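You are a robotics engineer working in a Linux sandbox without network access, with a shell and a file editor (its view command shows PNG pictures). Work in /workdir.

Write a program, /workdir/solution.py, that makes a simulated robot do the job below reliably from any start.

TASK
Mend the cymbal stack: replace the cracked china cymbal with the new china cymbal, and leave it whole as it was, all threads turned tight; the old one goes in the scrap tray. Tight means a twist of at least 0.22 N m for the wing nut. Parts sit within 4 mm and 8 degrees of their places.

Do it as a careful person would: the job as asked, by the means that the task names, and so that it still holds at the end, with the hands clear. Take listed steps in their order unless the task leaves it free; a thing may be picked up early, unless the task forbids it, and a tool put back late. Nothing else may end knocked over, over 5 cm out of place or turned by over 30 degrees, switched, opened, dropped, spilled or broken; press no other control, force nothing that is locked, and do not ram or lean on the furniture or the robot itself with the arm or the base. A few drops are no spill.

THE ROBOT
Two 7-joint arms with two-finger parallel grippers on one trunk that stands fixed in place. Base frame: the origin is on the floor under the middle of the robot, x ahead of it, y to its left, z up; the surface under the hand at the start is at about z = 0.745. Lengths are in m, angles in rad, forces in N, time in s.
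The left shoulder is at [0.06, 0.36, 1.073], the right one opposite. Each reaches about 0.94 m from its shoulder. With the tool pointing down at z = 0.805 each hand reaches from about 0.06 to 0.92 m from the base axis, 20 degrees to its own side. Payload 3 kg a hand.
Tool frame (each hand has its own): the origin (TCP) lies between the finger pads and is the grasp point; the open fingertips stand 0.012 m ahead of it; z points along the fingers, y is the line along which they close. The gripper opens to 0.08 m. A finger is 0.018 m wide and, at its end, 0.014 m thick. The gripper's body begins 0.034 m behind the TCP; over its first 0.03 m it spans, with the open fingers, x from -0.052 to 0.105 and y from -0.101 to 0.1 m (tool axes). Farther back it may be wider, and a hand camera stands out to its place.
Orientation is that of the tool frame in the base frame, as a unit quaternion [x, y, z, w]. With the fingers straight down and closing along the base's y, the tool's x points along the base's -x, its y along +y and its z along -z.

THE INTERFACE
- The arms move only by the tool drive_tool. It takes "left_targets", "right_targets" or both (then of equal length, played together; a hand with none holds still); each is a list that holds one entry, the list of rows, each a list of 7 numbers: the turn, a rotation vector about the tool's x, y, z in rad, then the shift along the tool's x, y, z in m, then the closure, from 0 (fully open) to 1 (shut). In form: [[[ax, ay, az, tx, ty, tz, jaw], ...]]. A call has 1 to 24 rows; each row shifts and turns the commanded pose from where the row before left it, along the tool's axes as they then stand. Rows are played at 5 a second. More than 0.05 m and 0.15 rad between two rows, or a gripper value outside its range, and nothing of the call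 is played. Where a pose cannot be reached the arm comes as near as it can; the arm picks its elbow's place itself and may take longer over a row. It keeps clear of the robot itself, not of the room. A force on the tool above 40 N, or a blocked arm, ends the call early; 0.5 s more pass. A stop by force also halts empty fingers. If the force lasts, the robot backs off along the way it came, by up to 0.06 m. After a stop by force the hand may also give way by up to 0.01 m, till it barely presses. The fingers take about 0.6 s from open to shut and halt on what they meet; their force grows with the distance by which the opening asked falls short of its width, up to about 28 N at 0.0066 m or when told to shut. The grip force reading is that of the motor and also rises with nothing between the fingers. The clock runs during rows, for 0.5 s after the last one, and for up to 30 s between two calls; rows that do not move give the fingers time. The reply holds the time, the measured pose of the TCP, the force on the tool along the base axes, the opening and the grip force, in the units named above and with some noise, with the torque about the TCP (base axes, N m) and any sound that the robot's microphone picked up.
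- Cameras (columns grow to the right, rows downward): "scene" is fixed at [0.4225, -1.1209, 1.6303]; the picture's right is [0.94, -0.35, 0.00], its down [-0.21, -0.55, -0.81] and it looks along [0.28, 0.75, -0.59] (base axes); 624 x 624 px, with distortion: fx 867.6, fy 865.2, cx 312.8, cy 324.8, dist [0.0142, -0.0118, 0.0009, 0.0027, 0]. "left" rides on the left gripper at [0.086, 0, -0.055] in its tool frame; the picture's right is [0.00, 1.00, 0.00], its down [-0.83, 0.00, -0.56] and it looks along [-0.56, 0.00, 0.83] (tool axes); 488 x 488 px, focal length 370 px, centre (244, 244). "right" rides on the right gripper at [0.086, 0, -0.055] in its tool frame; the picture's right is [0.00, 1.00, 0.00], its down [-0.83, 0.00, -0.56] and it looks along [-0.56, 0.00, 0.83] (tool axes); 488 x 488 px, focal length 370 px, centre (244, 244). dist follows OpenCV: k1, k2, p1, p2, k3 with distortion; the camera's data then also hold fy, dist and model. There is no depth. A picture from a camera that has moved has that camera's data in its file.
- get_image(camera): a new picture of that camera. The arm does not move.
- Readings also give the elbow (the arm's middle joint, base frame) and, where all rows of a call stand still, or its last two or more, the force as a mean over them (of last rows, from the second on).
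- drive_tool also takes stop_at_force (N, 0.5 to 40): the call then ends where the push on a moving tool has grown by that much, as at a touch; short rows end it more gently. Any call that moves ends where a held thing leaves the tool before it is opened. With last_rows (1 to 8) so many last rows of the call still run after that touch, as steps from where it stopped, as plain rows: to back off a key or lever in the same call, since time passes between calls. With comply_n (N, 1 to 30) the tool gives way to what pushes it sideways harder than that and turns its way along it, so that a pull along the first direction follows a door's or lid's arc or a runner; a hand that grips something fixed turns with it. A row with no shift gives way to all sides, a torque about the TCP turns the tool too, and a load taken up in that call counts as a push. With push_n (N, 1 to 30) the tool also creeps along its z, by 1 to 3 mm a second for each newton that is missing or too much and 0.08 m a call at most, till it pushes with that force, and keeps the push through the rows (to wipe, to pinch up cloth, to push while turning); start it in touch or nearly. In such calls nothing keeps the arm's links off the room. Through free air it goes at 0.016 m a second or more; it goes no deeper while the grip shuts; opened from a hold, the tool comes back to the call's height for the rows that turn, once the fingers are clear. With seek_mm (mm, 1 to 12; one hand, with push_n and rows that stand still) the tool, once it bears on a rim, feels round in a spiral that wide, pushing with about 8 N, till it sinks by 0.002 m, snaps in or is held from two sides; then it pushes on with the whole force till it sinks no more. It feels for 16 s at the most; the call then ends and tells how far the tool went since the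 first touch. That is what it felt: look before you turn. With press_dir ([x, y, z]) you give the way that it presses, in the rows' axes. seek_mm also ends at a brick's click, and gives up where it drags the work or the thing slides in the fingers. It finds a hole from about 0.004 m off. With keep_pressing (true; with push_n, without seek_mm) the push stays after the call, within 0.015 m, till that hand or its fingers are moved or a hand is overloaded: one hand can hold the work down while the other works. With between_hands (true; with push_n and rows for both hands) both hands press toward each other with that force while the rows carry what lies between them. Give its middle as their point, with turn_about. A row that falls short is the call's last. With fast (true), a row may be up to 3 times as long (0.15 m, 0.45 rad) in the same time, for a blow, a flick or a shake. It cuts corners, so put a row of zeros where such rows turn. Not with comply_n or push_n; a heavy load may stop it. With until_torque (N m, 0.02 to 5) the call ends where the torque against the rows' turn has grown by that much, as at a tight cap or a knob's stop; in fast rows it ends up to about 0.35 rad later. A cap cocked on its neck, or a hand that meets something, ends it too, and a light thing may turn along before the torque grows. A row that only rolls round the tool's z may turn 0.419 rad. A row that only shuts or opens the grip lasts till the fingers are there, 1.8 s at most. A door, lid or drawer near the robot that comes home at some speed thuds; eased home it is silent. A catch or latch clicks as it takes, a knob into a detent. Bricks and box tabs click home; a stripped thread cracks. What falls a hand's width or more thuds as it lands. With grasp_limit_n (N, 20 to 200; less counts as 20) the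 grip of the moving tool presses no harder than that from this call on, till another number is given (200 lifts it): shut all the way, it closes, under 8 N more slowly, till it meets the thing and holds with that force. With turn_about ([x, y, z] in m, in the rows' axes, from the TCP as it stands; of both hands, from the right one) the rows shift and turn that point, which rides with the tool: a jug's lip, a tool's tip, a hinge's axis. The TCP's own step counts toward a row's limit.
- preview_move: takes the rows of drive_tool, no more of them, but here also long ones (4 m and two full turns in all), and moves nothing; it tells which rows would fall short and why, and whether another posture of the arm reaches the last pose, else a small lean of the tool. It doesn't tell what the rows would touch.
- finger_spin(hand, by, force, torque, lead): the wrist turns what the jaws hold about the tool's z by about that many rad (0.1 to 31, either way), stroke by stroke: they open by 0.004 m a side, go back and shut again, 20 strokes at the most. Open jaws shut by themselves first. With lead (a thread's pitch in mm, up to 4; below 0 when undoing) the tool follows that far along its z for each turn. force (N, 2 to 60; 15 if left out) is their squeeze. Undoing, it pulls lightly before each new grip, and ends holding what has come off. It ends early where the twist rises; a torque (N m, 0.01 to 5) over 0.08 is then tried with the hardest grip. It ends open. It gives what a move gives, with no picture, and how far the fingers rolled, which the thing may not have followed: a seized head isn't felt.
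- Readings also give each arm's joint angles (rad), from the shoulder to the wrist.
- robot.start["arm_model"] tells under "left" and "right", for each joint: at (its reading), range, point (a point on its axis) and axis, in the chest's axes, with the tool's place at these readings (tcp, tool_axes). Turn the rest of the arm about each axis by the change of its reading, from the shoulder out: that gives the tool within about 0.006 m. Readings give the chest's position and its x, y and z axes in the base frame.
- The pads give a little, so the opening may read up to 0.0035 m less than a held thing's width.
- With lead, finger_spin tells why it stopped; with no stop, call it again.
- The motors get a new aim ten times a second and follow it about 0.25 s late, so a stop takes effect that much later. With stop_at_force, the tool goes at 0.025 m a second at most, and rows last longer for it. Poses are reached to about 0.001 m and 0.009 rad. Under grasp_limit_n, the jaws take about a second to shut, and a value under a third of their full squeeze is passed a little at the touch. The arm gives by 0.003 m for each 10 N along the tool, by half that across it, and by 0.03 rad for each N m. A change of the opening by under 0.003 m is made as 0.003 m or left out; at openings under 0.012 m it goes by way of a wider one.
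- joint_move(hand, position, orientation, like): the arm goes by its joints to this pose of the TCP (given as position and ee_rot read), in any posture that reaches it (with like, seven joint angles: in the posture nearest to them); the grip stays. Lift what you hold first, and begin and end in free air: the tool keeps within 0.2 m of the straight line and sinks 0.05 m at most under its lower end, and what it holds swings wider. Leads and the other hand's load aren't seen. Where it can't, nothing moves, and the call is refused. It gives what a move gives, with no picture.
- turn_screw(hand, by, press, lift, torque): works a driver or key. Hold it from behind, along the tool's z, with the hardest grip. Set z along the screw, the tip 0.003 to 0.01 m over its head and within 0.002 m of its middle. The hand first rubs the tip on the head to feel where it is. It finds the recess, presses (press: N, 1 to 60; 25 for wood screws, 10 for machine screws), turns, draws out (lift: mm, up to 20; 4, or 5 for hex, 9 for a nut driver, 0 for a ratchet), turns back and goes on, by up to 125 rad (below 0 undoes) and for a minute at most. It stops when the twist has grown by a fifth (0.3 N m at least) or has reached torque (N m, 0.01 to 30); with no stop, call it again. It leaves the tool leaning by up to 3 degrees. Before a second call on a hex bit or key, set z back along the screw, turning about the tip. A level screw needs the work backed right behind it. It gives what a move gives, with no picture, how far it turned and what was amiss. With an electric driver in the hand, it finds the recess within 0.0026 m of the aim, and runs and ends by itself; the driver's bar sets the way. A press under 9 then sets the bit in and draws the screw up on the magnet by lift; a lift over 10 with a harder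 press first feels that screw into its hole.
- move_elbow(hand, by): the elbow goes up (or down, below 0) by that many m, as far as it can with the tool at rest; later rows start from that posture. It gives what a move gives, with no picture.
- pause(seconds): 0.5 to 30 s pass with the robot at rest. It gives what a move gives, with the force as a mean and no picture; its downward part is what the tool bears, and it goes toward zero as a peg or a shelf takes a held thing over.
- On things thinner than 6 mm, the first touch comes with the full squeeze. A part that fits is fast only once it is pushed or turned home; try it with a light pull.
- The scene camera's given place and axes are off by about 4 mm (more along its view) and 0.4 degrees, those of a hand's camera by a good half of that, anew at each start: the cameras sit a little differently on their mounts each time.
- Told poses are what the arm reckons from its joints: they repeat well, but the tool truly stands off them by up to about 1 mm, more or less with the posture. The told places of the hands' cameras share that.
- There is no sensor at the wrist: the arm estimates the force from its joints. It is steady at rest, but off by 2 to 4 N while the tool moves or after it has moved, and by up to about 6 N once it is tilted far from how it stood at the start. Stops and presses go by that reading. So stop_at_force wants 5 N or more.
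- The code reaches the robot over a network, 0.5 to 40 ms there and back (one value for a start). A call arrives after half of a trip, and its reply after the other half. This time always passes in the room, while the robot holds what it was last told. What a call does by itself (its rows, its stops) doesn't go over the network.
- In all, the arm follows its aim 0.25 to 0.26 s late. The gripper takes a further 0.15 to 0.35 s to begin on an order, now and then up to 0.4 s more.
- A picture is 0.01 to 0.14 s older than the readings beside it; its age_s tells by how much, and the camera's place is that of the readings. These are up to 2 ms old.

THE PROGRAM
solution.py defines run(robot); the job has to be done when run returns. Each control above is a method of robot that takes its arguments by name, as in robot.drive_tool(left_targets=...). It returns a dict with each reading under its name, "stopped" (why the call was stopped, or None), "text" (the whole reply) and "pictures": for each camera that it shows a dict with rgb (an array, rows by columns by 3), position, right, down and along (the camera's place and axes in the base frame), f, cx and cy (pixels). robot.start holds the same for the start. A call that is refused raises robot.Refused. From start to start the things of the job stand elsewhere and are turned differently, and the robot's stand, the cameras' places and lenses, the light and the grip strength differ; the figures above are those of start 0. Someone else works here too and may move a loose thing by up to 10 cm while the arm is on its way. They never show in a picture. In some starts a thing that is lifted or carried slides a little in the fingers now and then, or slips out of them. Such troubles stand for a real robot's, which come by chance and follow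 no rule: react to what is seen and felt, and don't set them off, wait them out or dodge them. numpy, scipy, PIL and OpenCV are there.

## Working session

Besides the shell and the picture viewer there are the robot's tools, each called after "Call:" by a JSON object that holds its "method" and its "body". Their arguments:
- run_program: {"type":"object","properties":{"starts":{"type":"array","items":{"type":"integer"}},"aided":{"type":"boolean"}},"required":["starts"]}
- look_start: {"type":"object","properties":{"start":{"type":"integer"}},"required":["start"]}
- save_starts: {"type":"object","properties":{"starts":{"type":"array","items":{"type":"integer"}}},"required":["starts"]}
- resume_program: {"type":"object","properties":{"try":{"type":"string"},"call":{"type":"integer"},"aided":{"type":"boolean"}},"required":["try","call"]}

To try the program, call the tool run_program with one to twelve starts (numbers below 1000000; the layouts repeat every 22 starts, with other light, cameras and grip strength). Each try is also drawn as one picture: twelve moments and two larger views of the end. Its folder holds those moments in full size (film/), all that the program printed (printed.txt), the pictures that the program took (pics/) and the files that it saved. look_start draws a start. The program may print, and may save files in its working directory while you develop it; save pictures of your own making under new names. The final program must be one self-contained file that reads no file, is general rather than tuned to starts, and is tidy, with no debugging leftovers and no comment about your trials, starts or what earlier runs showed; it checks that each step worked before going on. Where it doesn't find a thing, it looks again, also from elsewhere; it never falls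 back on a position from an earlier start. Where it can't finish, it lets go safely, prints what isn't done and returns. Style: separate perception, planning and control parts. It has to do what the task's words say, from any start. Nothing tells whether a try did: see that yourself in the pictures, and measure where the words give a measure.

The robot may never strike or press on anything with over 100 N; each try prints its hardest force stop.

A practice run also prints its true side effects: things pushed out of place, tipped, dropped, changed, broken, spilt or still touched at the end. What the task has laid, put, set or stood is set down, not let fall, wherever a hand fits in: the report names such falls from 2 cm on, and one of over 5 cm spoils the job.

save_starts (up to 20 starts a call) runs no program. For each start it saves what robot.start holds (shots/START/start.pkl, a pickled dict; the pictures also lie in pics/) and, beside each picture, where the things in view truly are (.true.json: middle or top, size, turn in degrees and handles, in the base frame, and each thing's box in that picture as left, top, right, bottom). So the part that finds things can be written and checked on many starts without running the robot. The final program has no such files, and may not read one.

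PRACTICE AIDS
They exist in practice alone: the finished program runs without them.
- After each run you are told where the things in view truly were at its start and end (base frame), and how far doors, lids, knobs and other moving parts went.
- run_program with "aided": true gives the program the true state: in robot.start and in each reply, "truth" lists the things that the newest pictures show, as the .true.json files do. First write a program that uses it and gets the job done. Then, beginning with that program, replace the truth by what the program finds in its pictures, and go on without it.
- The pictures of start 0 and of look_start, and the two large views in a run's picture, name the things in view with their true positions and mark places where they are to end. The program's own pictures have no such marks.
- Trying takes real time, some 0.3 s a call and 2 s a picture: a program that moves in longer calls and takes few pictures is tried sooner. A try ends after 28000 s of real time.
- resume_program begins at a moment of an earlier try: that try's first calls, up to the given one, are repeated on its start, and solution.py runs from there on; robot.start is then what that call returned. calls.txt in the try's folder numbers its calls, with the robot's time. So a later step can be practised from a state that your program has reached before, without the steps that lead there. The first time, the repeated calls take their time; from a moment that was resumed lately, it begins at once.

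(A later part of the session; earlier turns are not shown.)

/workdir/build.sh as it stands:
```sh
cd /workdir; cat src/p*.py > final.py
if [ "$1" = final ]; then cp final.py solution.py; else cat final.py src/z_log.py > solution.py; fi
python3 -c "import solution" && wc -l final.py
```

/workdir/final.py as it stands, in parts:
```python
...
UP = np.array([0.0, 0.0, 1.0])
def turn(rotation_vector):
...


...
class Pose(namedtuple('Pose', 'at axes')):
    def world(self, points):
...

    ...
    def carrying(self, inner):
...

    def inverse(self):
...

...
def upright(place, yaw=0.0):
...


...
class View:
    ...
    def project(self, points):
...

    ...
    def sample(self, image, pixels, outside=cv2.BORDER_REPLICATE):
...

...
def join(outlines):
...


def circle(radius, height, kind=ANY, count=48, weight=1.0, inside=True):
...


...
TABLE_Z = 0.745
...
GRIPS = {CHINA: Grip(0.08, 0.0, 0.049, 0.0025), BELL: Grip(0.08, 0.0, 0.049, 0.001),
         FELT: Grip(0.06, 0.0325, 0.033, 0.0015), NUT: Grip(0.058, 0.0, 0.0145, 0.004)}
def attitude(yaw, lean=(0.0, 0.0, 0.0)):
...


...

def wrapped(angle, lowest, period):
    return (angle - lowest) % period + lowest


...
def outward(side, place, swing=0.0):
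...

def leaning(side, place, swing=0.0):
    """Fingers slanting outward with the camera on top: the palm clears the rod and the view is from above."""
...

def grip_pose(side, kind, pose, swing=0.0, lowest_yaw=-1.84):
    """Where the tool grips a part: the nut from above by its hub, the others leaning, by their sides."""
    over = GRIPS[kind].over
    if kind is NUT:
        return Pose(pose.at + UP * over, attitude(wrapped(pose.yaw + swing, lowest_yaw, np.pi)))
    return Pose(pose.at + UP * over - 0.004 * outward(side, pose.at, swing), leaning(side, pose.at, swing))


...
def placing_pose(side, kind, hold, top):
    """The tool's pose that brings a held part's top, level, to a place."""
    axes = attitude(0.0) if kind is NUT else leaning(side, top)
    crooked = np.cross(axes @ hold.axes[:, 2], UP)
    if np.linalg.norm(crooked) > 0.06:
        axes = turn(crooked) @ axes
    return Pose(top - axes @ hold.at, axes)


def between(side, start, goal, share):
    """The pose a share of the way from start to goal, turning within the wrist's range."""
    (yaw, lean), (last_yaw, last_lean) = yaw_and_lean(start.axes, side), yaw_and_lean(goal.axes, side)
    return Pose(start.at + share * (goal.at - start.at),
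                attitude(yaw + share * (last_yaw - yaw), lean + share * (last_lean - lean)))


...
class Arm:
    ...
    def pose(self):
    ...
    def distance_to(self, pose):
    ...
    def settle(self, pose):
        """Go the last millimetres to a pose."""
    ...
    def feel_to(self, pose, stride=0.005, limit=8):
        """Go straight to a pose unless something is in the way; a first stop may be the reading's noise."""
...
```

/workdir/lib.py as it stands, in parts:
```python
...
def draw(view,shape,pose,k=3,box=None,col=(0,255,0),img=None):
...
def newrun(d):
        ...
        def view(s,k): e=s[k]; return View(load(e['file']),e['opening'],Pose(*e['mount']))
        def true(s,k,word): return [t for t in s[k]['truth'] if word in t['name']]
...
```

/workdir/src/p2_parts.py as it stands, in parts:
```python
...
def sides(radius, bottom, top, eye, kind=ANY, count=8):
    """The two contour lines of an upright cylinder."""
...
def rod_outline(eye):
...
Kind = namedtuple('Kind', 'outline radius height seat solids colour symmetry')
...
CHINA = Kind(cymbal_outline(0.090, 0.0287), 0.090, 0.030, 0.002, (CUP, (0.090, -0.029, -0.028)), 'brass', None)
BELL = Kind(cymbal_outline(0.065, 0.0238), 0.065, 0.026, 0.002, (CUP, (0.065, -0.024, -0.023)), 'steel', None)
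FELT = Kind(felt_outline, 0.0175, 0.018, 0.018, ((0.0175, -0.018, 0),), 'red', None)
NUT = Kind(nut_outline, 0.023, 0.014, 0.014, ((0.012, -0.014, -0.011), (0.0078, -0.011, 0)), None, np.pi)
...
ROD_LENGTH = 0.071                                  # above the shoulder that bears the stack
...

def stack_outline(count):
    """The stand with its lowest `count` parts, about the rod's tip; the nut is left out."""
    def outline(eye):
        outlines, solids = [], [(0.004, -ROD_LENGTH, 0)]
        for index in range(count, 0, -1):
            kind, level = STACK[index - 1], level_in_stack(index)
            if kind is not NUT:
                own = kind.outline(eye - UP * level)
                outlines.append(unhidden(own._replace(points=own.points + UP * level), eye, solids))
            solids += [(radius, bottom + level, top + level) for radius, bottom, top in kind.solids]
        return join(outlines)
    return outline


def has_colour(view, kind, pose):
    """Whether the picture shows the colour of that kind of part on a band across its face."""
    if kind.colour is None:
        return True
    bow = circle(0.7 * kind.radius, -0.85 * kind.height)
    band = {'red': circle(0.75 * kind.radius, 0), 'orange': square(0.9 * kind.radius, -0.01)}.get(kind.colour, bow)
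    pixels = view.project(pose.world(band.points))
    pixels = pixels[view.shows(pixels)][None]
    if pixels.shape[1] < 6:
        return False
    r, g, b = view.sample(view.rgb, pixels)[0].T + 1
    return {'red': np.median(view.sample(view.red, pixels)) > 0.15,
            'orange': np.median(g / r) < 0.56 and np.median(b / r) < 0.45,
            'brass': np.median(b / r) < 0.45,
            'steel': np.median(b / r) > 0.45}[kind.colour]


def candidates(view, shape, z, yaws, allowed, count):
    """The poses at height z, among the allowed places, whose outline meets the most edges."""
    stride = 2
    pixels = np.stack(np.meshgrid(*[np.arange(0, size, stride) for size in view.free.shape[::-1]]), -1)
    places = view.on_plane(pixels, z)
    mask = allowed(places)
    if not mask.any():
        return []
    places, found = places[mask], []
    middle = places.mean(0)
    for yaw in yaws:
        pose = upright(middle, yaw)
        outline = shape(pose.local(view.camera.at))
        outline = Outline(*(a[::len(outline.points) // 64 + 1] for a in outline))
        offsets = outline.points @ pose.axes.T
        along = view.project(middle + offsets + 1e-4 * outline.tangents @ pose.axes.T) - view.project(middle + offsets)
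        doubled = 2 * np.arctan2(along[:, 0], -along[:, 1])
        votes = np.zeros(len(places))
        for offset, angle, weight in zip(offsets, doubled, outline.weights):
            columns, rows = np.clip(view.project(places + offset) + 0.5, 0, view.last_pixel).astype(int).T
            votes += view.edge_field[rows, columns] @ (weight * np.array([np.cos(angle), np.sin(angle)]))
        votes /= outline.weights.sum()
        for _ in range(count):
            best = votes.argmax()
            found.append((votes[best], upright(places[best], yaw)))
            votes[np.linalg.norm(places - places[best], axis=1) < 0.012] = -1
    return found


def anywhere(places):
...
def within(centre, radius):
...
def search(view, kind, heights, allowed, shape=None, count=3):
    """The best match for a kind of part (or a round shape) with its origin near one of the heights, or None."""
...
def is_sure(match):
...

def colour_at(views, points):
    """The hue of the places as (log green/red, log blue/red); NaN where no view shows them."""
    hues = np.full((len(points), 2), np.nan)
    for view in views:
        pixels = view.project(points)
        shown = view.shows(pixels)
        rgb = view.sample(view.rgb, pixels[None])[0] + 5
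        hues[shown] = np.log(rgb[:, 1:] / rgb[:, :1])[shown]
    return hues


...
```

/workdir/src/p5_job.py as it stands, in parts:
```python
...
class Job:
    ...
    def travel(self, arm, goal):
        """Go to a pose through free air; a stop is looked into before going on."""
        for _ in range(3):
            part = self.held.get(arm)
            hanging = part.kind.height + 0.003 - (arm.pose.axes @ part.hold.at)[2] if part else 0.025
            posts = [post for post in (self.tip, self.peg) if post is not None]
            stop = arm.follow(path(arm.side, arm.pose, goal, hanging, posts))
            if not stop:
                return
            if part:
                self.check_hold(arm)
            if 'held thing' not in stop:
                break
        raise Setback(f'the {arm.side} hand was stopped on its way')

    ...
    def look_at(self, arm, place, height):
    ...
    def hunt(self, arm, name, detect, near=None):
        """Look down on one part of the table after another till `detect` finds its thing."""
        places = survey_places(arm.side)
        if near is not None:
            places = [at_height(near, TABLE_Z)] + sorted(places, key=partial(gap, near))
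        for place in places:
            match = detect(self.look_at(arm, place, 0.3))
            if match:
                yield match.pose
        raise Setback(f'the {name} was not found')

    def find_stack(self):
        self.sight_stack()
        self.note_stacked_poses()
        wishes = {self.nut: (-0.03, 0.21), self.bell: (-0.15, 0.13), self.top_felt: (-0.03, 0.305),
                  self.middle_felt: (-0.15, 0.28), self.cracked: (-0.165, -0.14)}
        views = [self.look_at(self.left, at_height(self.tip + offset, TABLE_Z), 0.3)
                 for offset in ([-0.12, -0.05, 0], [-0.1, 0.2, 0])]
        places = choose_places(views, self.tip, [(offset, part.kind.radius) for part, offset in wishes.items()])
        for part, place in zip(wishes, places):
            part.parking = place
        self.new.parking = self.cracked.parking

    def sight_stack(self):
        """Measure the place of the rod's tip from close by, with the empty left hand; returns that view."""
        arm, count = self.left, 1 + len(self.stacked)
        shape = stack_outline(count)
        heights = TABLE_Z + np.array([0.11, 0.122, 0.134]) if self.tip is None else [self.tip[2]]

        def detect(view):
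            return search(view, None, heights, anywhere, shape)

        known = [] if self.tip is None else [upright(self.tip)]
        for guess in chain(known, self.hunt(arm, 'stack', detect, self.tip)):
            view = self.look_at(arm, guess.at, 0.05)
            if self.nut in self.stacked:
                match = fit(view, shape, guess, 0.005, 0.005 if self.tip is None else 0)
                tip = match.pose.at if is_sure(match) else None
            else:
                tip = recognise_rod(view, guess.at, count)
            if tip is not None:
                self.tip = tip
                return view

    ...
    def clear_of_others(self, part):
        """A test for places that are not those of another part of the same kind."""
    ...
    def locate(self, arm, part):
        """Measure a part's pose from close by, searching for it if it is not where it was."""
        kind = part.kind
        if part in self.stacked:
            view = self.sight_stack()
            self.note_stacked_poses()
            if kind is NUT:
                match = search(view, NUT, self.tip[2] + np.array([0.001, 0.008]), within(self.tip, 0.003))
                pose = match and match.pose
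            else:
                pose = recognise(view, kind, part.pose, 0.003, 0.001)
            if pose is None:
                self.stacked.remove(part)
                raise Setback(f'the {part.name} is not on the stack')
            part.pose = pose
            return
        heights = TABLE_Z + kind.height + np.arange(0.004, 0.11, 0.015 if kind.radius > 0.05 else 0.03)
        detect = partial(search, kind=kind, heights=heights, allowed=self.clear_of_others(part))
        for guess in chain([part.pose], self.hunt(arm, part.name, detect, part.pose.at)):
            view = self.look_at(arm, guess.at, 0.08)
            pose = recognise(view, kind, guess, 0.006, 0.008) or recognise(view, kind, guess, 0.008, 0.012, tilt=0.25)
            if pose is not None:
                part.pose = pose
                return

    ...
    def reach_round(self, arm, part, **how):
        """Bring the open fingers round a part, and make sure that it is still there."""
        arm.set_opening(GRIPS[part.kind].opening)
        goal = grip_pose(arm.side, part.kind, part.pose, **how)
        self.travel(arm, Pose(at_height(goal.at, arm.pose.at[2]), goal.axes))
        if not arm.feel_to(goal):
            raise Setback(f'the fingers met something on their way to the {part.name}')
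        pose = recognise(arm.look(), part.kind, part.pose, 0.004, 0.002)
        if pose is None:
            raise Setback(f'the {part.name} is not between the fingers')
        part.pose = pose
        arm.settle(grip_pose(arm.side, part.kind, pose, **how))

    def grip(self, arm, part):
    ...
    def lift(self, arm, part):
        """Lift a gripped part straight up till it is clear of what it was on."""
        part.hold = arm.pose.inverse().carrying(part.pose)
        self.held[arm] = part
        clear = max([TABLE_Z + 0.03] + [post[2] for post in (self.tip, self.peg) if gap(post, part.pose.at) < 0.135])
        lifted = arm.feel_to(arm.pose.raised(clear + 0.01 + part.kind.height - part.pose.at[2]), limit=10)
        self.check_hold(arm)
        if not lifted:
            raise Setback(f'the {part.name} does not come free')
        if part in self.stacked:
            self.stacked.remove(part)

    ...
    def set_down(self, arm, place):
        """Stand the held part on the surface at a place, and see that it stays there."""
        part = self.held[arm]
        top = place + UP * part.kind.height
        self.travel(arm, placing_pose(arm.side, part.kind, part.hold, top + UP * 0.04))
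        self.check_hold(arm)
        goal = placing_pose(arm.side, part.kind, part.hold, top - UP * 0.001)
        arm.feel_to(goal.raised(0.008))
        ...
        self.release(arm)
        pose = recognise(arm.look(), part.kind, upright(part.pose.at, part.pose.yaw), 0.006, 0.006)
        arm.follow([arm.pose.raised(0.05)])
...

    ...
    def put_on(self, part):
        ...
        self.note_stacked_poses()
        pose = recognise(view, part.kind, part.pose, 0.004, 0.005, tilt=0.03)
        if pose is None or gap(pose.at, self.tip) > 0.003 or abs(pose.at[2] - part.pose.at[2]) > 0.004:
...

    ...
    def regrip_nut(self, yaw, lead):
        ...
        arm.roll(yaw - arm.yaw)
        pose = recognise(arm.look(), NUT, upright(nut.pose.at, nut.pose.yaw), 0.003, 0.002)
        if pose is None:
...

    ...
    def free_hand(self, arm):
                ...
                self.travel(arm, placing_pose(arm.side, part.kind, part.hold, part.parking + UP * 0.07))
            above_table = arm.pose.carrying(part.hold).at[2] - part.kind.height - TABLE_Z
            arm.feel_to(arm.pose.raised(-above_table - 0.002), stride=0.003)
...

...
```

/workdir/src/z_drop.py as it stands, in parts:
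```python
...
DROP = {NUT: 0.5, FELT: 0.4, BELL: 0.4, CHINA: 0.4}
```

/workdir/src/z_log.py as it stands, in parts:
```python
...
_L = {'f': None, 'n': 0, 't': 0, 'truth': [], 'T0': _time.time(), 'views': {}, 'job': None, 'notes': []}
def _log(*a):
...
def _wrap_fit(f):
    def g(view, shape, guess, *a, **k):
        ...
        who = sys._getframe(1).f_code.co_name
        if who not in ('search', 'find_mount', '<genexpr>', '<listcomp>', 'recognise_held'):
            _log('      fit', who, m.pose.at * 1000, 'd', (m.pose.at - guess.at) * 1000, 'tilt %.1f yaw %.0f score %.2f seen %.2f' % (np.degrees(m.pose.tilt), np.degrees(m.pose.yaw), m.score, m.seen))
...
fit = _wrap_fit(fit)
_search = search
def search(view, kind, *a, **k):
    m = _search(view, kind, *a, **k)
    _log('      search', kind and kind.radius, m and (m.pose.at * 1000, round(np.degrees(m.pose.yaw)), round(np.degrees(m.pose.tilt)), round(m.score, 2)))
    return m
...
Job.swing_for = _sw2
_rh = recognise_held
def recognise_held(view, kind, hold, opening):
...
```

```bash
cd /workdir && python3 - <<'EOF'
from lib import *
for d in sorted(glob.glob('runs/026_start*')):
    r=newrun(d);ks=sorted(r)
    for l in open(d+'/log.txt'):
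        if '## DROP' in l:
            k=int(l.split()[0]);name=l.split('DROP ')[1].split(' [')[0];hand=l.split('[')[1].split(']')[0]
            word={'top felt':'felt','middle felt':'felt','bell cymbal':'bell'}.get(name,name)
            kk=[x for x in ks if x>k][:5];seen={}
            for x in kk:
                for t in r.true(x,word): seen[tuple(round(c*1000) for c in t['centre'])]=t.get('tilt')
            print(d[-2:],k,name,'hand',hand,seen)
EOF
```

```text
39 121 wing nut hand 766.5 219.3 902.6 {(722, 347, 753): 111}
40 104 wing nut hand 684.9 302.3 826.7 {(715, 242, 756): 0}
40 147 top felt hand 753.5 392.7 820.1 {(762, 302, 754): 0}
40 189 bell cymbal hand 611.7 226.  815.3 {(658, 188, 763): 4}
40 234 middle felt hand 655.6 303.6 848.  {(704, 223, 754): 0, (754, 419, 754): 0}
40 305 cracked china hand  752.1 -227.1  870.2 {(715, -170, 794): 23}
41 111 wing nut hand 763.9 240.3 875.3 {(594, 374, 756): 0}
41 173 bell cymbal hand 684.7 178.5 905.6 {(778, 100, 847): 42}
42 167 middle felt hand 670.9 402.8 846.8 {(712, 333, 755): 5, (755, 499, 754): 0}
42 273 new china hand 653.9 172.6 912.3 {(635, 101, 765): 3}
43 126 top felt hand 763.8 329.  868.4 {}
43 201 bell cymbal hand 685.  230.8 907.1 {(703, 220, 782): 23}
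43 249 middle felt hand 645.  400.7 821.5 {(685, 339, 755): 4, (754, 450, 754): 180}
43 315 cracked china hand  751.  -180.1  867.5 {(693, -102, 783): 16}
43 467 top felt hand 742.1 157.5 898.3 {(785, 145, 825): 0, (742, 167, 823): 171}
44 115 wing nut hand 755.8 305.9 803.3 {(772, 285, 753): 111}
45 137 top felt hand 752.1 399.4 806.1 {(757, 328, 761): 25, (759, 326, 761): 26}
46 118 wing nut hand 805.  405.5 806.9 {(811, 360, 756): 0}
```

```bash
cd /workdir && ./showlog.sh runs/026_start46 119 157 nut | grep -v "^[0-9]* [lr] " | cut -c1-170; echo; ./showlog.sh runs/026_start39 122 145 nut | grep -v "^[0-9]* [lr] " | cut -c1-170
```

```text
119 PIC l 
119 !! SETBACK the wing nut has slipped out of the fingers
119 >> free_hand
121 >> free_hand
121 >> take_off_nut
121 >> locate wing nut
124 PIC l 
124 fit rec [807.5 397.9 762.4] d [2.2 -7.4 3.4] tilt 0.0 yaw 24 score 0.13 seen 1.00
124 fit rec [804.5 397.9 767.1] d [-0.8 -7.4 8.1] tilt 2.9 yaw 26 score 0.13 seen 1.00
126 PIC l 
126 search 0.023 (array([812.3,361.3,758.2]),0,0,0.68)
128 PIC l 
128 fit rec [811. 361.4 757.4] d [-1.3 0.1 -0.9] tilt 0.0 yaw -1 score 0.62 seen 1.00
128 swing 0.0
128 >> reach_round wing nut
133 PIC l 
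133 fit rec [810.4 361.4 758.5] d [-0.6 0. 1.1] tilt 0.0 yaw 0 score 0.50 seen 1.00
136 >> lift wing nut
138 PIC l 
138 held (array([811.1,361.5,798.7]),'d',array([-0. ,-0.1,-0.4]),'tilt 1.2')
138 >> set_down
140 PIC l 
140 held (array([805.7,405.7,798.9]),'d',array([0. ,-0.1,-0.]),'tilt 1.5')
142 PIC l 
142 held (array([806.1,405.4,765.6]),'d',array([0.2,0.1,-0.1]),'tilt 1.3')
145 PIC l 
145 fit rec [803.8 404.6 754.4] d [-2.1 0. -4.6] tilt 0.0 yaw 2 score 0.40 seen 1.00
146 !! SETBACK the wing nut did not stay where it was set down
146 >> free_hand
148 >> free_hand
148 >> take_off_nut
148 >> locate wing nut
151 PIC l 
151 fit rec [805.8 404.5 757.4] d [-0.1 -0. -1.7] tilt 1.2 yaw 2 score 0.66 seen 1.00
151 swing 0.0
151 >> reach_round wing nut
156 PIC l 
156 fit rec [803.1 404.7 755.3] d [-2.7 0.2 -2.1] tilt 1.2 yaw 2 score 0.43 seen 1.00
156 !! SETBACK the wing nut is not between the fingers
156 >> free_hand

122 PIC l 
122 !! SETBACK the wing nut has slipped out of the fingers
122 >> free_hand
124 >> free_hand
124 >> take_off_nut
124 >> locate wing nut
127 PIC l 
127 fit rec [768.7 216.4 754.1] d [2.2 -3.1 -4.9] tilt 0.0 yaw -5 score 0.15 seen 1.00
127 fit rec [762.4 209.8 756.6] d [-4.1 -9.7 -2.4] tilt 13.8 yaw 43 score 0.15 seen 1.00
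129 PIC l 
129 search 0.023 (array([788.4,4.7,762.7]),5,0,0.59)
131 PIC l 
131 fit rec [784.1 10.2 758.4] d [-4.3 5.4 -4.3] tilt 0.0 yaw 3 score 0.36 seen 1.00
131 fit rec [784.8 9.7 765.8] d [-3.6 5. 3.1] tilt 15.5 yaw 0 score 0.34 seen 1.00
133 PIC l 
133 search 0.023 (array([1018. ,345.7,761.4]),37,0,0.54)
135 PIC l 
135 fit rec [1011.4 353.3 762.5] d [-6.6 7.5 1.1] tilt 0.0 yaw 9 score 0.18 seen 1.00
135 fit rec [1010.5 356. 771.1] d [-7.4 10.3 9.7] tilt 17.9 yaw 39 score 0.30 seen 1.00
137 PIC l 
137 search 0.023 (array([518.2,340.1,762.1]),-3,0,0.63)
139 PIC l 
139 fit rec [514.4 344.1 759.6] d [-3.8 4. -2.5] tilt 0.0 yaw 2 score 0.57 seen 1.00
139 swing 0.0
139 >> reach_round wing nut
144 PIC l 
144 fit rec [519.7 349. 761.3] d [5.3 4.9 1.7] tilt 0.0 yaw 38 score 0.18 seen 1.00
144 !! SETBACK the wing nut is not between the fingers
144 >> free_hand
```

```bash
cd /workdir && nproc && python3 - <<'EOF'
import glob,re,collections,numpy as np
S=collections.defaultdict(list)
for d in sorted(glob.glob('runs/018_start*')+glob.glob('runs/025_start*')):
    ctx=''
    for l in open(d+'/log.txt'):
        g=re.search(r'>> (\S+) ?(.*)',l)
        if g and g[1] not in('free_hand',): 
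            if g[2]: name=g[2].split()[-1] if 'cymbal' not in g[2] else 'bell'
            ctx=g[1]+' '+(name if g[1] not in('sight_stack','find_stack') else '')
        g=re.search(r'fit (\S+) \[([^]]*)\].*score ([\d.]+) seen ([\d.]+)',l)
        if g:
            z=float(g[2].split()[2]);S[(ctx,g[1][-4:],'table' if z<790 else 'high')].append((float(g[3]),float(g[4])))
for k,v in sorted(S.items()):
    v=np.array(v);print(k,len(v),'low',np.sort(v[:,0])[:6],'med',np.median(v[:,0]),'seen',v[:,1].min())
EOF
```

```text
2Traceback (most recent call last):
  File "<stdin>", line 9, in <module>
NameError: name 'name' is not defined
```

```bash
cd /workdir && cat > scores.py <<'EOF'
import glob,re,collections,sys,numpy as np
S=collections.defaultdict(list)
for d in sorted(sum([glob.glob(a) for a in sys.argv[1:]],[])):
    ctx='';name=''
    for l in open(d+'/log.txt'):
        g=re.search(r'>> (\S+) ?(.*)',l)
        if g and g[1] not in('free_hand',): 
            if g[2]: name=g[2].split()[-1] if 'cymbal' not in g[2] else 'bell'
            ctx=g[1]+' '+(name if g[1] not in('sight_stack','find_stack') else '')
        g=re.search(r'fit (\S+) \[([^]]*)\].*score ([\d.]+) seen ([\d.]+)',l)
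        if g:
            z=float(g[2].split()[2]);S[(ctx,g[1][-4:],'table' if z<790 else 'high')].append((float(g[3]),float(g[4])))
for k,v in sorted(S.items()):
    v=np.array(v);print(*k,len(v),'low',*np.sort(v[:,0])[:5],'med',round(np.median(v[:,0]),2),'seen',v[:,1].min())
EOF
python3 scores.py 'runs/018_start*' 'runs/025_start*'
```

```text
aim_at_rod bell _rod high 42 low 0.53 0.53 0.53 0.55 0.57 med 0.63 seen 0.65
aim_at_rod bell nise high 63 low 0.56 0.57 0.59 0.59 0.6 med 0.65 seen 0.65
aim_at_rod china _rod high 42 low 0.56 0.57 0.57 0.57 0.57 med 0.63 seen 0.5
aim_at_rod china nise high 63 low 0.64 0.65 0.65 0.65 0.65 med 0.7 seen 0.55
aim_at_rod felt _rod high 86 low 0.52 0.54 0.54 0.55 0.55 med 0.65 seen 0.84
aim_at_rod felt nise high 129 low 0.67 0.68 0.68 0.68 0.69 med 0.73 seen 0.82
aim_at_rod nut _rod high 42 low 0.41 0.48 0.49 0.51 0.51 med 0.59 seen 0.94
aim_at_rod nut nise high 386 low 0.52 0.52 0.52 0.52 0.53 med 0.67 seen 0.79
lift bell nise high 45 low 0.55 0.56 0.56 0.56 0.57 med 0.65 seen 0.65
lift china nise high 99 low 0.55 0.56 0.57 0.57 0.57 med 0.66 seen 0.53
lift felt nise high 92 low 0.66 0.67 0.68 0.68 0.69 med 0.74 seen 0.81
lift nut nise high 46 low 0.5 0.56 0.57 0.57 0.58 med 0.67 seen 0.79
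locate bell nise table 21 low 0.5 0.52 0.56 0.58 0.6 med 0.69 seen 0.92
locate china nise high 25 low 0.35 0.37 0.39 0.43 0.67 med 0.74 seen 0.87
locate china nise table 55 low 0.41 0.55 0.56 0.57 0.57 med 0.69 seen 0.9
locate felt nise high 1 low 0.7 med 0.7 seen 1.0
locate felt nise table 53 low 0.06 0.06 0.07 0.1 0.15 med 0.78 seen 1.0
locate nut nise table 22 low 0.55 0.58 0.59 0.59 0.59 med 0.63 seen 1.0
nut_is_free nut nise high 35 low 0.61 0.62 0.64 0.65 0.65 med 0.69 seen 1.0
reach_round bell nise high 24 low 0.57 0.62 0.64 0.66 0.66 med 0.69 seen 0.68
reach_round bell nise table 21 low 0.52 0.54 0.54 0.55 0.55 med 0.61 seen 0.68
reach_round china nise high 45 low 0.52 0.55 0.55 0.56 0.56 med 0.61 seen 0.6
reach_round china nise table 54 low 0.54 0.55 0.57 0.58 0.58 med 0.64 seen 0.57
reach_round felt nise high 52 low 0.51 0.52 0.52 0.52 0.53 med 0.64 seen 1.0
reach_round felt nise table 47 low 0.06 0.09 0.14 0.7 0.7 med 0.74 seen 0.86
reach_round nut nise high 297 low 0.56 0.56 0.56 0.57 0.57 med 0.66 seen 1.0
reach_round nut nise table 22 low 0.45 0.51 0.53 0.59 0.63 med 0.68 seen 0.98
set_down bell nise high 24 low 0.55 0.56 0.56 0.56 0.57 med 0.61 seen 0.65
set_down bell nise table 48 low 0.5 0.51 0.52 0.52 0.53 med 0.61 seen 0.65
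set_down china nise high 120 low 0.36 0.52 0.53 0.54 0.54 med 0.65 seen 0.53
set_down china nise table 126 low 0.52 0.53 0.54 0.55 0.55 med 0.66 seen 0.54
set_down felt nise high 51 low 0.68 0.69 0.69 0.69 0.69 med 0.73 seen 0.81
set_down felt nise table 96 low 0.67 0.69 0.7 0.7 0.7 med 0.74 seen 0.81
set_down nut nise high 26 low 0.39 0.39 0.52 0.57 0.58 med 0.67 seen 0.79
set_down nut nise table 48 low 0.5 0.51 0.54 0.56 0.59 med 0.68 seen 0.79
sight_stack  _rod high 590 low 0.45 0.49 0.51 0.51 0.51 med 0.65 seen 0.9
sight_stack  nise high 184 low 0.48 0.48 0.52 0.53 0.57 med 0.71 seen 0.89
sight_stack  tack high 49 low 0.57 0.61 0.62 0.66 0.66 med 0.71 seen 0.97
twist_nut nut nise high 7 low 0.53 0.63 0.63 0.65 0.66 med 0.65 seen 1.0
```

```bash
cd /workdir && python3 - <<'EOF'
from lib import *
from PIL import Image
ims=[]
for s,k,at,yaw,box in [(46,156,[805.8,404.5,759],1,90),(46,151,[805.8,404.5,759],1,60),(39,139,[514.4,344.1,759.6],2,90),(44,None,[772,285,753],3,60)]:
    d=f'runs/026_start{s}';r=newrun(d)
    k=k or [x for x in sorted(r) if x>116][2]
    v=r.view(k);g=upright(np.array(at)/1000,np.radians(yaw))
    m=fit(v,NUT.outline,g,0.002,0.001,0.0,0.1);print(s,k,(m.pose.at-g.at)*1000,m.score)
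    kk=180//box
    ims+= [np.vstack([draw(v,lambda e:circle(0,0,count=1),m.pose,k=kk,box=box),draw(v,NUT.outline,m.pose,k=kk,box=box)])]
Image.fromarray(np.hstack(ims)).save('m2.png')
EOF
```

```text
46 156 [-0.97  0.1  -0.19] 0.3890611679475045
46 151 [ 0.37  0.05 -0.28] 0.6743822795573552
39 139 [ 0.12 -0.53 -0.09] 0.5935688396654071
44 125 [-0.69 -0.75 -0.08] 0.3541474080910013
```

View /workdir/m2.png

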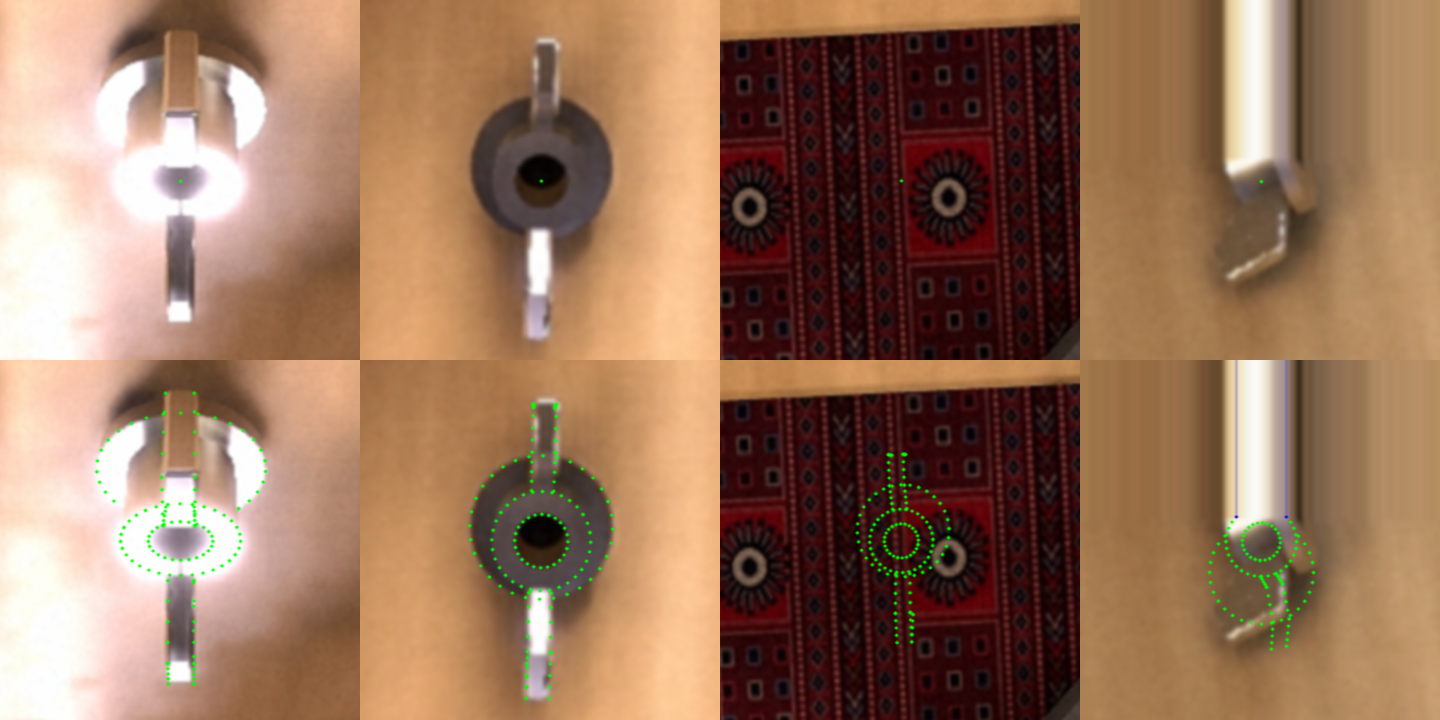

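```bash
cd /workdir && cp -r src src_v2 && python3 - <<'EOF'
def sub(f, a, b, n=1):
    s=open(f).read(); assert s.count(a)>=1, (f,a); assert n==0 or s.count(a)==n,(f,a,s.count(a)); open(f,'w').write(s.replace(a,b))
P2,P3,P4,P5=['src/p%s.py'%x for x in ('2_parts','3_plan','4_arm','5_job')]
s=open(P2).read()
a=s.index('def search(view'); b=s.index('def colour_at')
s=s[:a]+'''def clutter(view, pose, radius):
    """How busy the picture is on a ring round a place: on a patterned ground any outline meets edges."""
    pixels = view.project(pose.world(circle(radius, 0, count=96).points))
    return float(np.linalg.norm(view.sample(view.edge_field, pixels[None])[0], axis=1).mean())


def propped_up(pose, height):
    """Poses of a part of that height that leans on something, with its underside where it was."""
    for lean in np.vstack([circle(0.3, 0, count=6).points, circle(0.6, 0, count=10).points]):
        yield Pose(pose.at + (turn(lean) @ UP - UP) * height, turn(lean) @ pose.axes)


def search(view, kind, heights, allowed, may_lean=False):
    """The pose of a kind of part with its origin near one of the heights, or None."""
    def merit(match):
        plausible = match.seen > 0.4 and has_colour(view, kind, match.pose) and allowed(match.pose.at)
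        return plausible * (match.score - clutter(view, match.pose, kind.radius + 0.015))

    yaws, play = (np.arange(12) * kind.symmetry / 12, 0.2) if kind.symmetry else ([0.0], 0.0)
    found = sorted((c for z in heights for c in candidates(view, kind.outline, z, yaws, allowed)), key=lambda c: -c[0])
    guesses = [pose for _, pose in found if has_colour(view, kind, pose)][:6]
    matches = [fit(view, kind.outline, pose, 0.004, 0.008, yaw=play, samples=300) for pose in guesses]
    if may_lean and max(map(merit, matches), default=0) < 0.45:
        matches += [fit(view, kind.outline, lean, 0.012, 0.015, 0.2, play, samples=300)
                    for pose in guesses for lean in propped_up(pose, kind.height)]
    best = max(matches, key=merit, default=None)
    return best.pose if best and merit(best) > 0.33 else None


# How far a part may be from where it is thought to be, as (shift, rise, tilt); the likeliest case comes first.
IN_PLACE = ((0.004, 0.002, 0.0),)
RESTING = ((0.006, 0.006, 0.0), (0.008, 0.008, 0.15), (0.012, 0.014, 0.4))
REACHED = IN_PLACE + ((0.006, 0.006, 0.15),)
HELD = ((0.0015, 0.0015, 0.04), (0.005, 0.005, 0.12), (0.012, 0.012, 0.4))


def recognise(view, kind, guess, bounds, least=0.33):
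    """The pose of a part that is thought to be near `guess`, or None. Wider bounds have to fit clearly better."""
    best = None
    for shift, rise, tilt in bounds:
        yaw = 0.0 if not kind.symmetry else tilt or 0.6
        match = fit(view, kind.outline, guess, shift, rise, tilt, yaw, samples=900)
        if best is None or match.score > best.score + 0.04:
            best = match
    return best.pose if best.score > least and best.seen > 0.4 and has_colour(view, kind, best.pose) else None


def recognise_rod(view, tip, count):
    """The place of the rod's bare tip, thought to be near `tip` over `count` parts, or None."""
    whole = fit(view, lambda eye: join([stack_outline(count)(eye), rod_outline(eye)]), upright(tip), 0.005)
    rod = fit(view, rod_outline, whole.pose, 0.002)
    return rod.pose.at if min(whole.score, rod.score) > 0.33 else None


def recognise_held(view, kind, hold, opening):
    """The pose of the part in the fingers, last known as `hold` in the tool's frame, or None."""
    guess, squashed = view.tool.carrying(hold), upright([0, 0, 0])
    if kind is FELT:
        kind = kind._replace(outline=partial(felt_outline, squash=(opening - 0.0004) / 0.0354))
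        across = guess.axes.T @ view.tool.axes[:, 1]
        squashed = upright([0, 0, 0], np.arctan2(-across[0], across[1]))
    pose = recognise(view, kind, guess.carrying(squashed), HELD)
    return pose and pose.carrying(squashed.inverse())


'''+s[b:]
open(P2,'w').write(s)
sub(P2,'def candidates(view, shape, z, yaws, allowed, count):\n    """The poses at height z, among the allowed places, whose outline meets the most edges."""','def candidates(view, shape, z, yaws, allowed):\n    """The poses at height z, among the allowed places, whose outline meets the most edges, with their votes."""')
sub(P2,'for _ in range(count):\n            best','for _ in range(3):\n            best')
sub(P2,'''def stack_outline(count):
    """The stand with its lowest `count` parts, about the rod's tip; the nut is left out."""''','''def stack_outline(count):
    """The stand with its lowest `count` parts, about the rod's tip; the nut is left out."""''')
sub(P2,'''def has_colour(''','''def stack_kind(count):
    return Kind(stack_outline(count), CHINA.radius, ROD_LENGTH, 0.0, (), None, None)


def has_colour(''')
# planning
sub(P3,'''def grip_pose(side, kind, pose, swing=0.0, lowest_yaw=-1.84):
    """Where the tool grips a part: the nut from above by its hub, the others leaning, by their sides."""
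    over = GRIPS[kind].over
    if kind is NUT:
        return Pose(pose.at + UP * over, attitude(wrapped(pose.yaw + swing, lowest_yaw, np.pi)))
    return Pose(pose.at + UP * over - 0.004 * outward(side, pose.at, swing), leaning(side, pose.at, swing))
''','''def levelling(axis):
    """The least turn that stands an axis upright; a slight slant is let be."""
    crooked = np.cross(axis, UP)
    sine = np.linalg.norm(crooked)
    return turn(crooked * np.arcsin(sine) / sine) if sine > 0.06 else np.eye(3)


def grip_pose(side, kind, pose, swing=0.0, lowest_yaw=-1.84):
    """Where the tool grips a part: the nut from above by its hub, the others leaning, by their sides."""
    over = UP * GRIPS[kind].over
    if kind is NUT:
        grip = Pose(over, attitude(wrapped(pose.yaw + swing, lowest_yaw, np.pi)))
    else:
        grip = Pose(over - 0.004 * outward(side, pose.at, swing), leaning(side, pose.at, swing))
    return Pose(pose.at, levelling(pose.axes[:, 2]).T).carrying(grip)
''')
sub(P3,'''    crooked = np.cross(axes @ hold.axes[:, 2], UP)
    if np.linalg.norm(crooked) > 0.06:
        axes = turn(crooked) @ axes
''','''    axes = levelling(axes @ hold.axes[:, 2]) @ axes
''')
# job
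sub(P5,'''            match = detect(self.look_at(arm, place, 0.3))
            if match:
                yield match.pose
''','''            pose = detect(self.look_at(arm, place, 0.3))
            if pose:
                yield pose
''')
sub(P5,'''        shape = stack_outline(count)
        heights = TABLE_Z + np.array([0.11, 0.122, 0.134]) if self.tip is None else [self.tip[2]]

        def detect(view):
            return search(view, None, heights, anywhere, shape)

''','''        heights = TABLE_Z + np.array([0.11, 0.122, 0.134]) if self.tip is None else [self.tip[2]]
        detect = partial(search, kind=stack_kind(count), heights=heights, allowed=anywhere)
''')
sub(P5,'''                match = fit(view, shape, guess, 0.005, 0.005 if self.tip is None else 0)
                tip = match.pose.at if is_sure(match) else None
''','''                pose = recognise(view, stack_kind(count), guess, [(0.005, 0.005 if self.tip is None else 0, 0)], 0.45)
                tip = pose and pose.at
''')
sub(P5,'''            if kind is NUT:
                match = search(view, NUT, self.tip[2] + np.array([0.001, 0.008]), within(self.tip, 0.003))
                pose = match and match.pose
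            else:
                pose = recognise(view, kind, part.pose, 0.003, 0.001)
''','''            if kind is NUT:
                pose = search(view, NUT, self.tip[2] + np.array([0.001, 0.008]), within(self.tip, 0.004))
            else:
                pose = recognise(view, kind, part.pose, IN_PLACE)
''')
sub(P5,'''        heights = TABLE_Z + kind.height + np.arange(0.004, 0.11, 0.015 if kind.radius > 0.05 else 0.03)
        detect = partial(search, kind=kind, heights=heights, allowed=self.clear_of_others(part))
''','''        heights = TABLE_Z + kind.height + np.arange(0.002, 0.11, 0.015)
        detect = partial(search, kind=kind, heights=heights, allowed=self.clear_of_others(part), may_lean=True)
''')
sub(P5,'''            view = self.look_at(arm, guess.at, 0.08)
            pose = recognise(view, kind, guess, 0.006, 0.008) or recognise(view, kind, guess, 0.008, 0.012, tilt=0.25)
''','''            pose = recognise(self.look_at(arm, guess.at, 0.08), kind, guess, RESTING, 0.43)
''')
sub(P5,'part.kind, part.pose, 0.004, 0.002)','part.kind, part.pose, REACHED)')
sub(P5,'''        arm.settle(grip_pose(arm.side, part.kind, pose, **how))
''','''        goal = grip_pose(arm.side, part.kind, pose, **how)
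        if arm.distance_to(goal) > 0.003:
            arm.feel_to(goal)
        arm.settle(goal)
''')
sub(P5,'upright(part.pose.at, part.pose.yaw), 0.006, 0.006)','upright(part.pose.at, part.pose.yaw), RESTING[:1])')
sub(P5,'part.pose, 0.004, 0.005, tilt=0.03)','part.pose, [(0.004, 0.005, 0.03)])')
sub(P5,'upright(nut.pose.at, nut.pose.yaw), 0.003, 0.002)','upright(nut.pose.at, nut.pose.yaw), IN_PLACE)')
sub(P5,'''            hanging = part.kind.height + 0.003 - (arm.pose.axes @ part.hold.at)[2] if part else 0.025
''','''            hanging = arm.pose.at[2] + 0.003 - lowest(part.kind, arm.pose.carrying(part.hold)) if part else 0.025
''')
sub(P5,'clear + 0.01 + part.kind.height - part.pose.at[2]','clear + 0.01 - lowest(part.kind, part.pose)')
sub(P5,'''arm.pose.carrying(part.hold).at[2] - part.kind.height - TABLE_Z''','''lowest(part.kind, arm.pose.carrying(part.hold)) - TABLE_Z''')
sub(P3,'''def between(''','''def lowest(kind, pose):
    """The height of a part's lowest point."""
    return pose.at[2] - kind.height * np.cos(pose.tilt) - kind.radius * np.sin(pose.tilt)


def between(''')
sub(P3,'def wrapped(angle, lowest, period):\n    return (angle - lowest) % period + lowest','def wrapped(angle, least, period):\n    return (angle - least) % period + least')
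sub(P5,"self.nut: (-0.03, 0.21), self.bell: (-0.15, 0.13), self.top_felt: (-0.03, 0.305),","self.nut: (-0.04, 0.305), self.bell: (-0.15, 0.13), self.top_felt: (-0.03, 0.21),")
Z='src/z_log.py'
sub(Z,"m and (m.pose.at * 1000, round(np.degrees(m.pose.yaw)), round(np.degrees(m.pose.tilt)), round(m.score, 2)))","m and (m.at * 1000, round(np.degrees(m.yaw)), round(np.degrees(m.tilt))))")
sub(Z,"'<listcomp>', 'recognise_held'):","'<listcomp>', 'recognise'):")
s=open(Z).read(); a=s.index('_rh = recognise_held')
s=s[:a]+'''_rec = recognise
def recognise(view, kind, guess, bounds, *a):
    global fit
    ms = []; f0 = fit
    def f1(*x, **k): ms.append(f0(*x, **k)); return ms[-1]
    fit = f1
    try: p = _rec(view, kind, guess, bounds, *a)
    finally: fit = f0
    m = ([x for x in ms if x.pose is p] or ms)[0]
    _log('      fit', 'held' if bounds is HELD else 'recognise', m.pose.at * 1000, 'd', (m.pose.at - guess.at) * 1000, 'tilt %.1f yaw %.0f score %.2f seen %.2f' % (np.degrees(m.pose.tilt), np.degrees(m.pose.yaw), m.score, m.seen), 'tier', [x is m for x in ms].index(True), '' if p else 'NONE')
    if p and bounds is HELD and np.linalg.norm(p.at - guess.at) > 0.0028: _L['notes'].append('slide%.0f' % (1000 * np.linalg.norm(p.at - guess.at)))
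    return p
'''
s=s.replace("'<listcomp>', 'recognise'):","'<listcomp>', 'recognise', 'f1'):")
open(Z,'w').write(s)
EOF
sh build.sh; cat > searchtest.py <<'EOF'
from lib import *
import sys
K={'nut':NUT,'felt':FELT,'bell':BELL,'cracked':CHINA,'new':CHINA}
def test(d,k,word,may_lean=True):
    r=newrun(d);v=r.view(k);kind=K[word];T=r.true(k,word)
    t0=time.time()
    other=[np.array(t['centre']) for w in ('cracked','new') if w!=word and kind is CHINA for t in r.true(k,w)]
    def allowed(p):
        c=anywhere(p)
        for o in other: c&=np.linalg.norm((p-o)[...,:2],axis=-1)>0.09
        return c
    p=search(v,kind,TABLE_Z+kind.height+np.arange(0.002,0.11,0.015),allowed,may_lean)
    m=p and fit(v,kind.outline,p,0.001,0.001,0.01)
    print(d[-11:],k,word,'true',[([round(c*1000) for c in t['centre']],t['tilt']) for t in T],'->',p and ((p.world(-UP*(0.003 if kind is NUT else kind.height/2))*1000).round(),round(np.degrees(p.tilt)),round(m.score,2),round(clutter(v,p,kind.radius+.015),2)),'%.0fs'%(time.time()-t0),flush=True)
if __name__=='__main__':
  for d in sorted(sum([glob.glob(a) for a in sys.argv[1:]],[])):
    word=None;n=0
    for l in open(d+'/log.txt'):
        g=re.search(r'>> locate (.*)',l)
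        if g: w=[w for w in K if w in g[1]][0]; n=n if w==word else 0; word=w
        if re.search(r'search 0.0(23|175|65|9) ',l) and word and int(l.split()[0])>30 and n<2:
            n+=1;test(d,int(l.split()[0]),word)
EOF
(python3 searchtest.py 'runs/026_start39' 'runs/026_start4[0-1]' > /tmp/a.txt 2>&1 &) ; python3 searchtest.py 'runs/026_start4[2-6]' > /tmp/b.txt 2>&1; sleep 20; cat /tmp/a.txt /tmp/b.txt
```

```text
1218 final.py
026_start39 129 nut true [([722, 347, 753], 111)] -> (array([553., 241., 771.]), 30, 0.61, 0.14) 13s
026_start39 133 nut true [([722, 347, 753], 111)] -> (array([1027.,  355.,  755.]), 33, 0.56, 0.23) 14s
026_start40 112 nut true [([715, 242, 756], 0)] -> (array([716., 243., 755.]), 0, 0.67, 0.14) 12s
026_start40 154 felt true [([762, 302, 754], 0)] -> (array([762., 303., 752.]), 0, 0.71, 0.16) 1s
026_start40 196 bell true [([658, 188, 763], 4)] -> (array([659., 189., 764.]), 0, 0.65, 0.14) 1s
026_start40 241 felt true [([704, 223, 754], 0), ([754, 419, 754], 0)] -> (array([755., 420., 753.]), 0, 0.73, 0.2) 1s
026_start40 314 cracked true [([715, -170, 794], 23)] -> (array([ 716., -168.,  794.]), 23, 0.67, 0.15) 2s
026_start40 316 cracked true [([715, -170, 794], 23)] -> (array([ 716., -169.,  794.]), 23, 0.67, 0.16) 2s
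026_start41 119 nut true [([594, 374, 756], 0)] -> (array([593., 372., 755.]), 11, 0.56, 0.13) 12s
026_start42 174 felt true [([712, 333, 755], 5), ([755, 499, 754], 0)] -> (array([756., 501., 749.]), 0, 0.66, 0.14) 1s
026_start42 282 new true [([635, 101, 765], 3)] -> (array([635., 102., 766.]), 3, 0.59, 0.19) 3s
026_start43 133 felt true [] -> (array([773., 313., 752.]), 0, 0.8, 0.22) 1s
026_start43 208 bell true [([703, 220, 782], 23)] -> (array([703., 221., 783.]), 23, 0.79, 0.16) 3s
026_start43 210 bell true [([703, 220, 782], 23)] -> (array([703., 221., 783.]), 23, 0.76, 0.16) 3s
026_start43 256 felt true [([685, 339, 755], 4), ([754, 450, 754], 180)] -> (array([686., 340., 754.]), 0, 0.72, 0.12) 1s
026_start43 324 cracked true [([693, -102, 783], 16)] -> (array([ 694., -103.,  782.]), 16, 0.74, 0.13) 3s
026_start43 476 felt true [([742, 167, 823], 171)] -> (array([741., 168., 813.]), 0, 0.76, 0.29) 1s
026_start44 123 nut true [([772, 285, 753], 111)] -> (array([585., 300., 838.]), 18, 0.54, 0.16) 13s
026_start45 144 felt true [([757, 328, 761], 25)] -> (array([757., 330., 752.]), 0, 0.72, 0.18) 1s
026_start46 126 nut true [([811, 360, 756], 0)] -> (array([812., 361., 751.]), 0, 0.68, 0.13) 11s
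```

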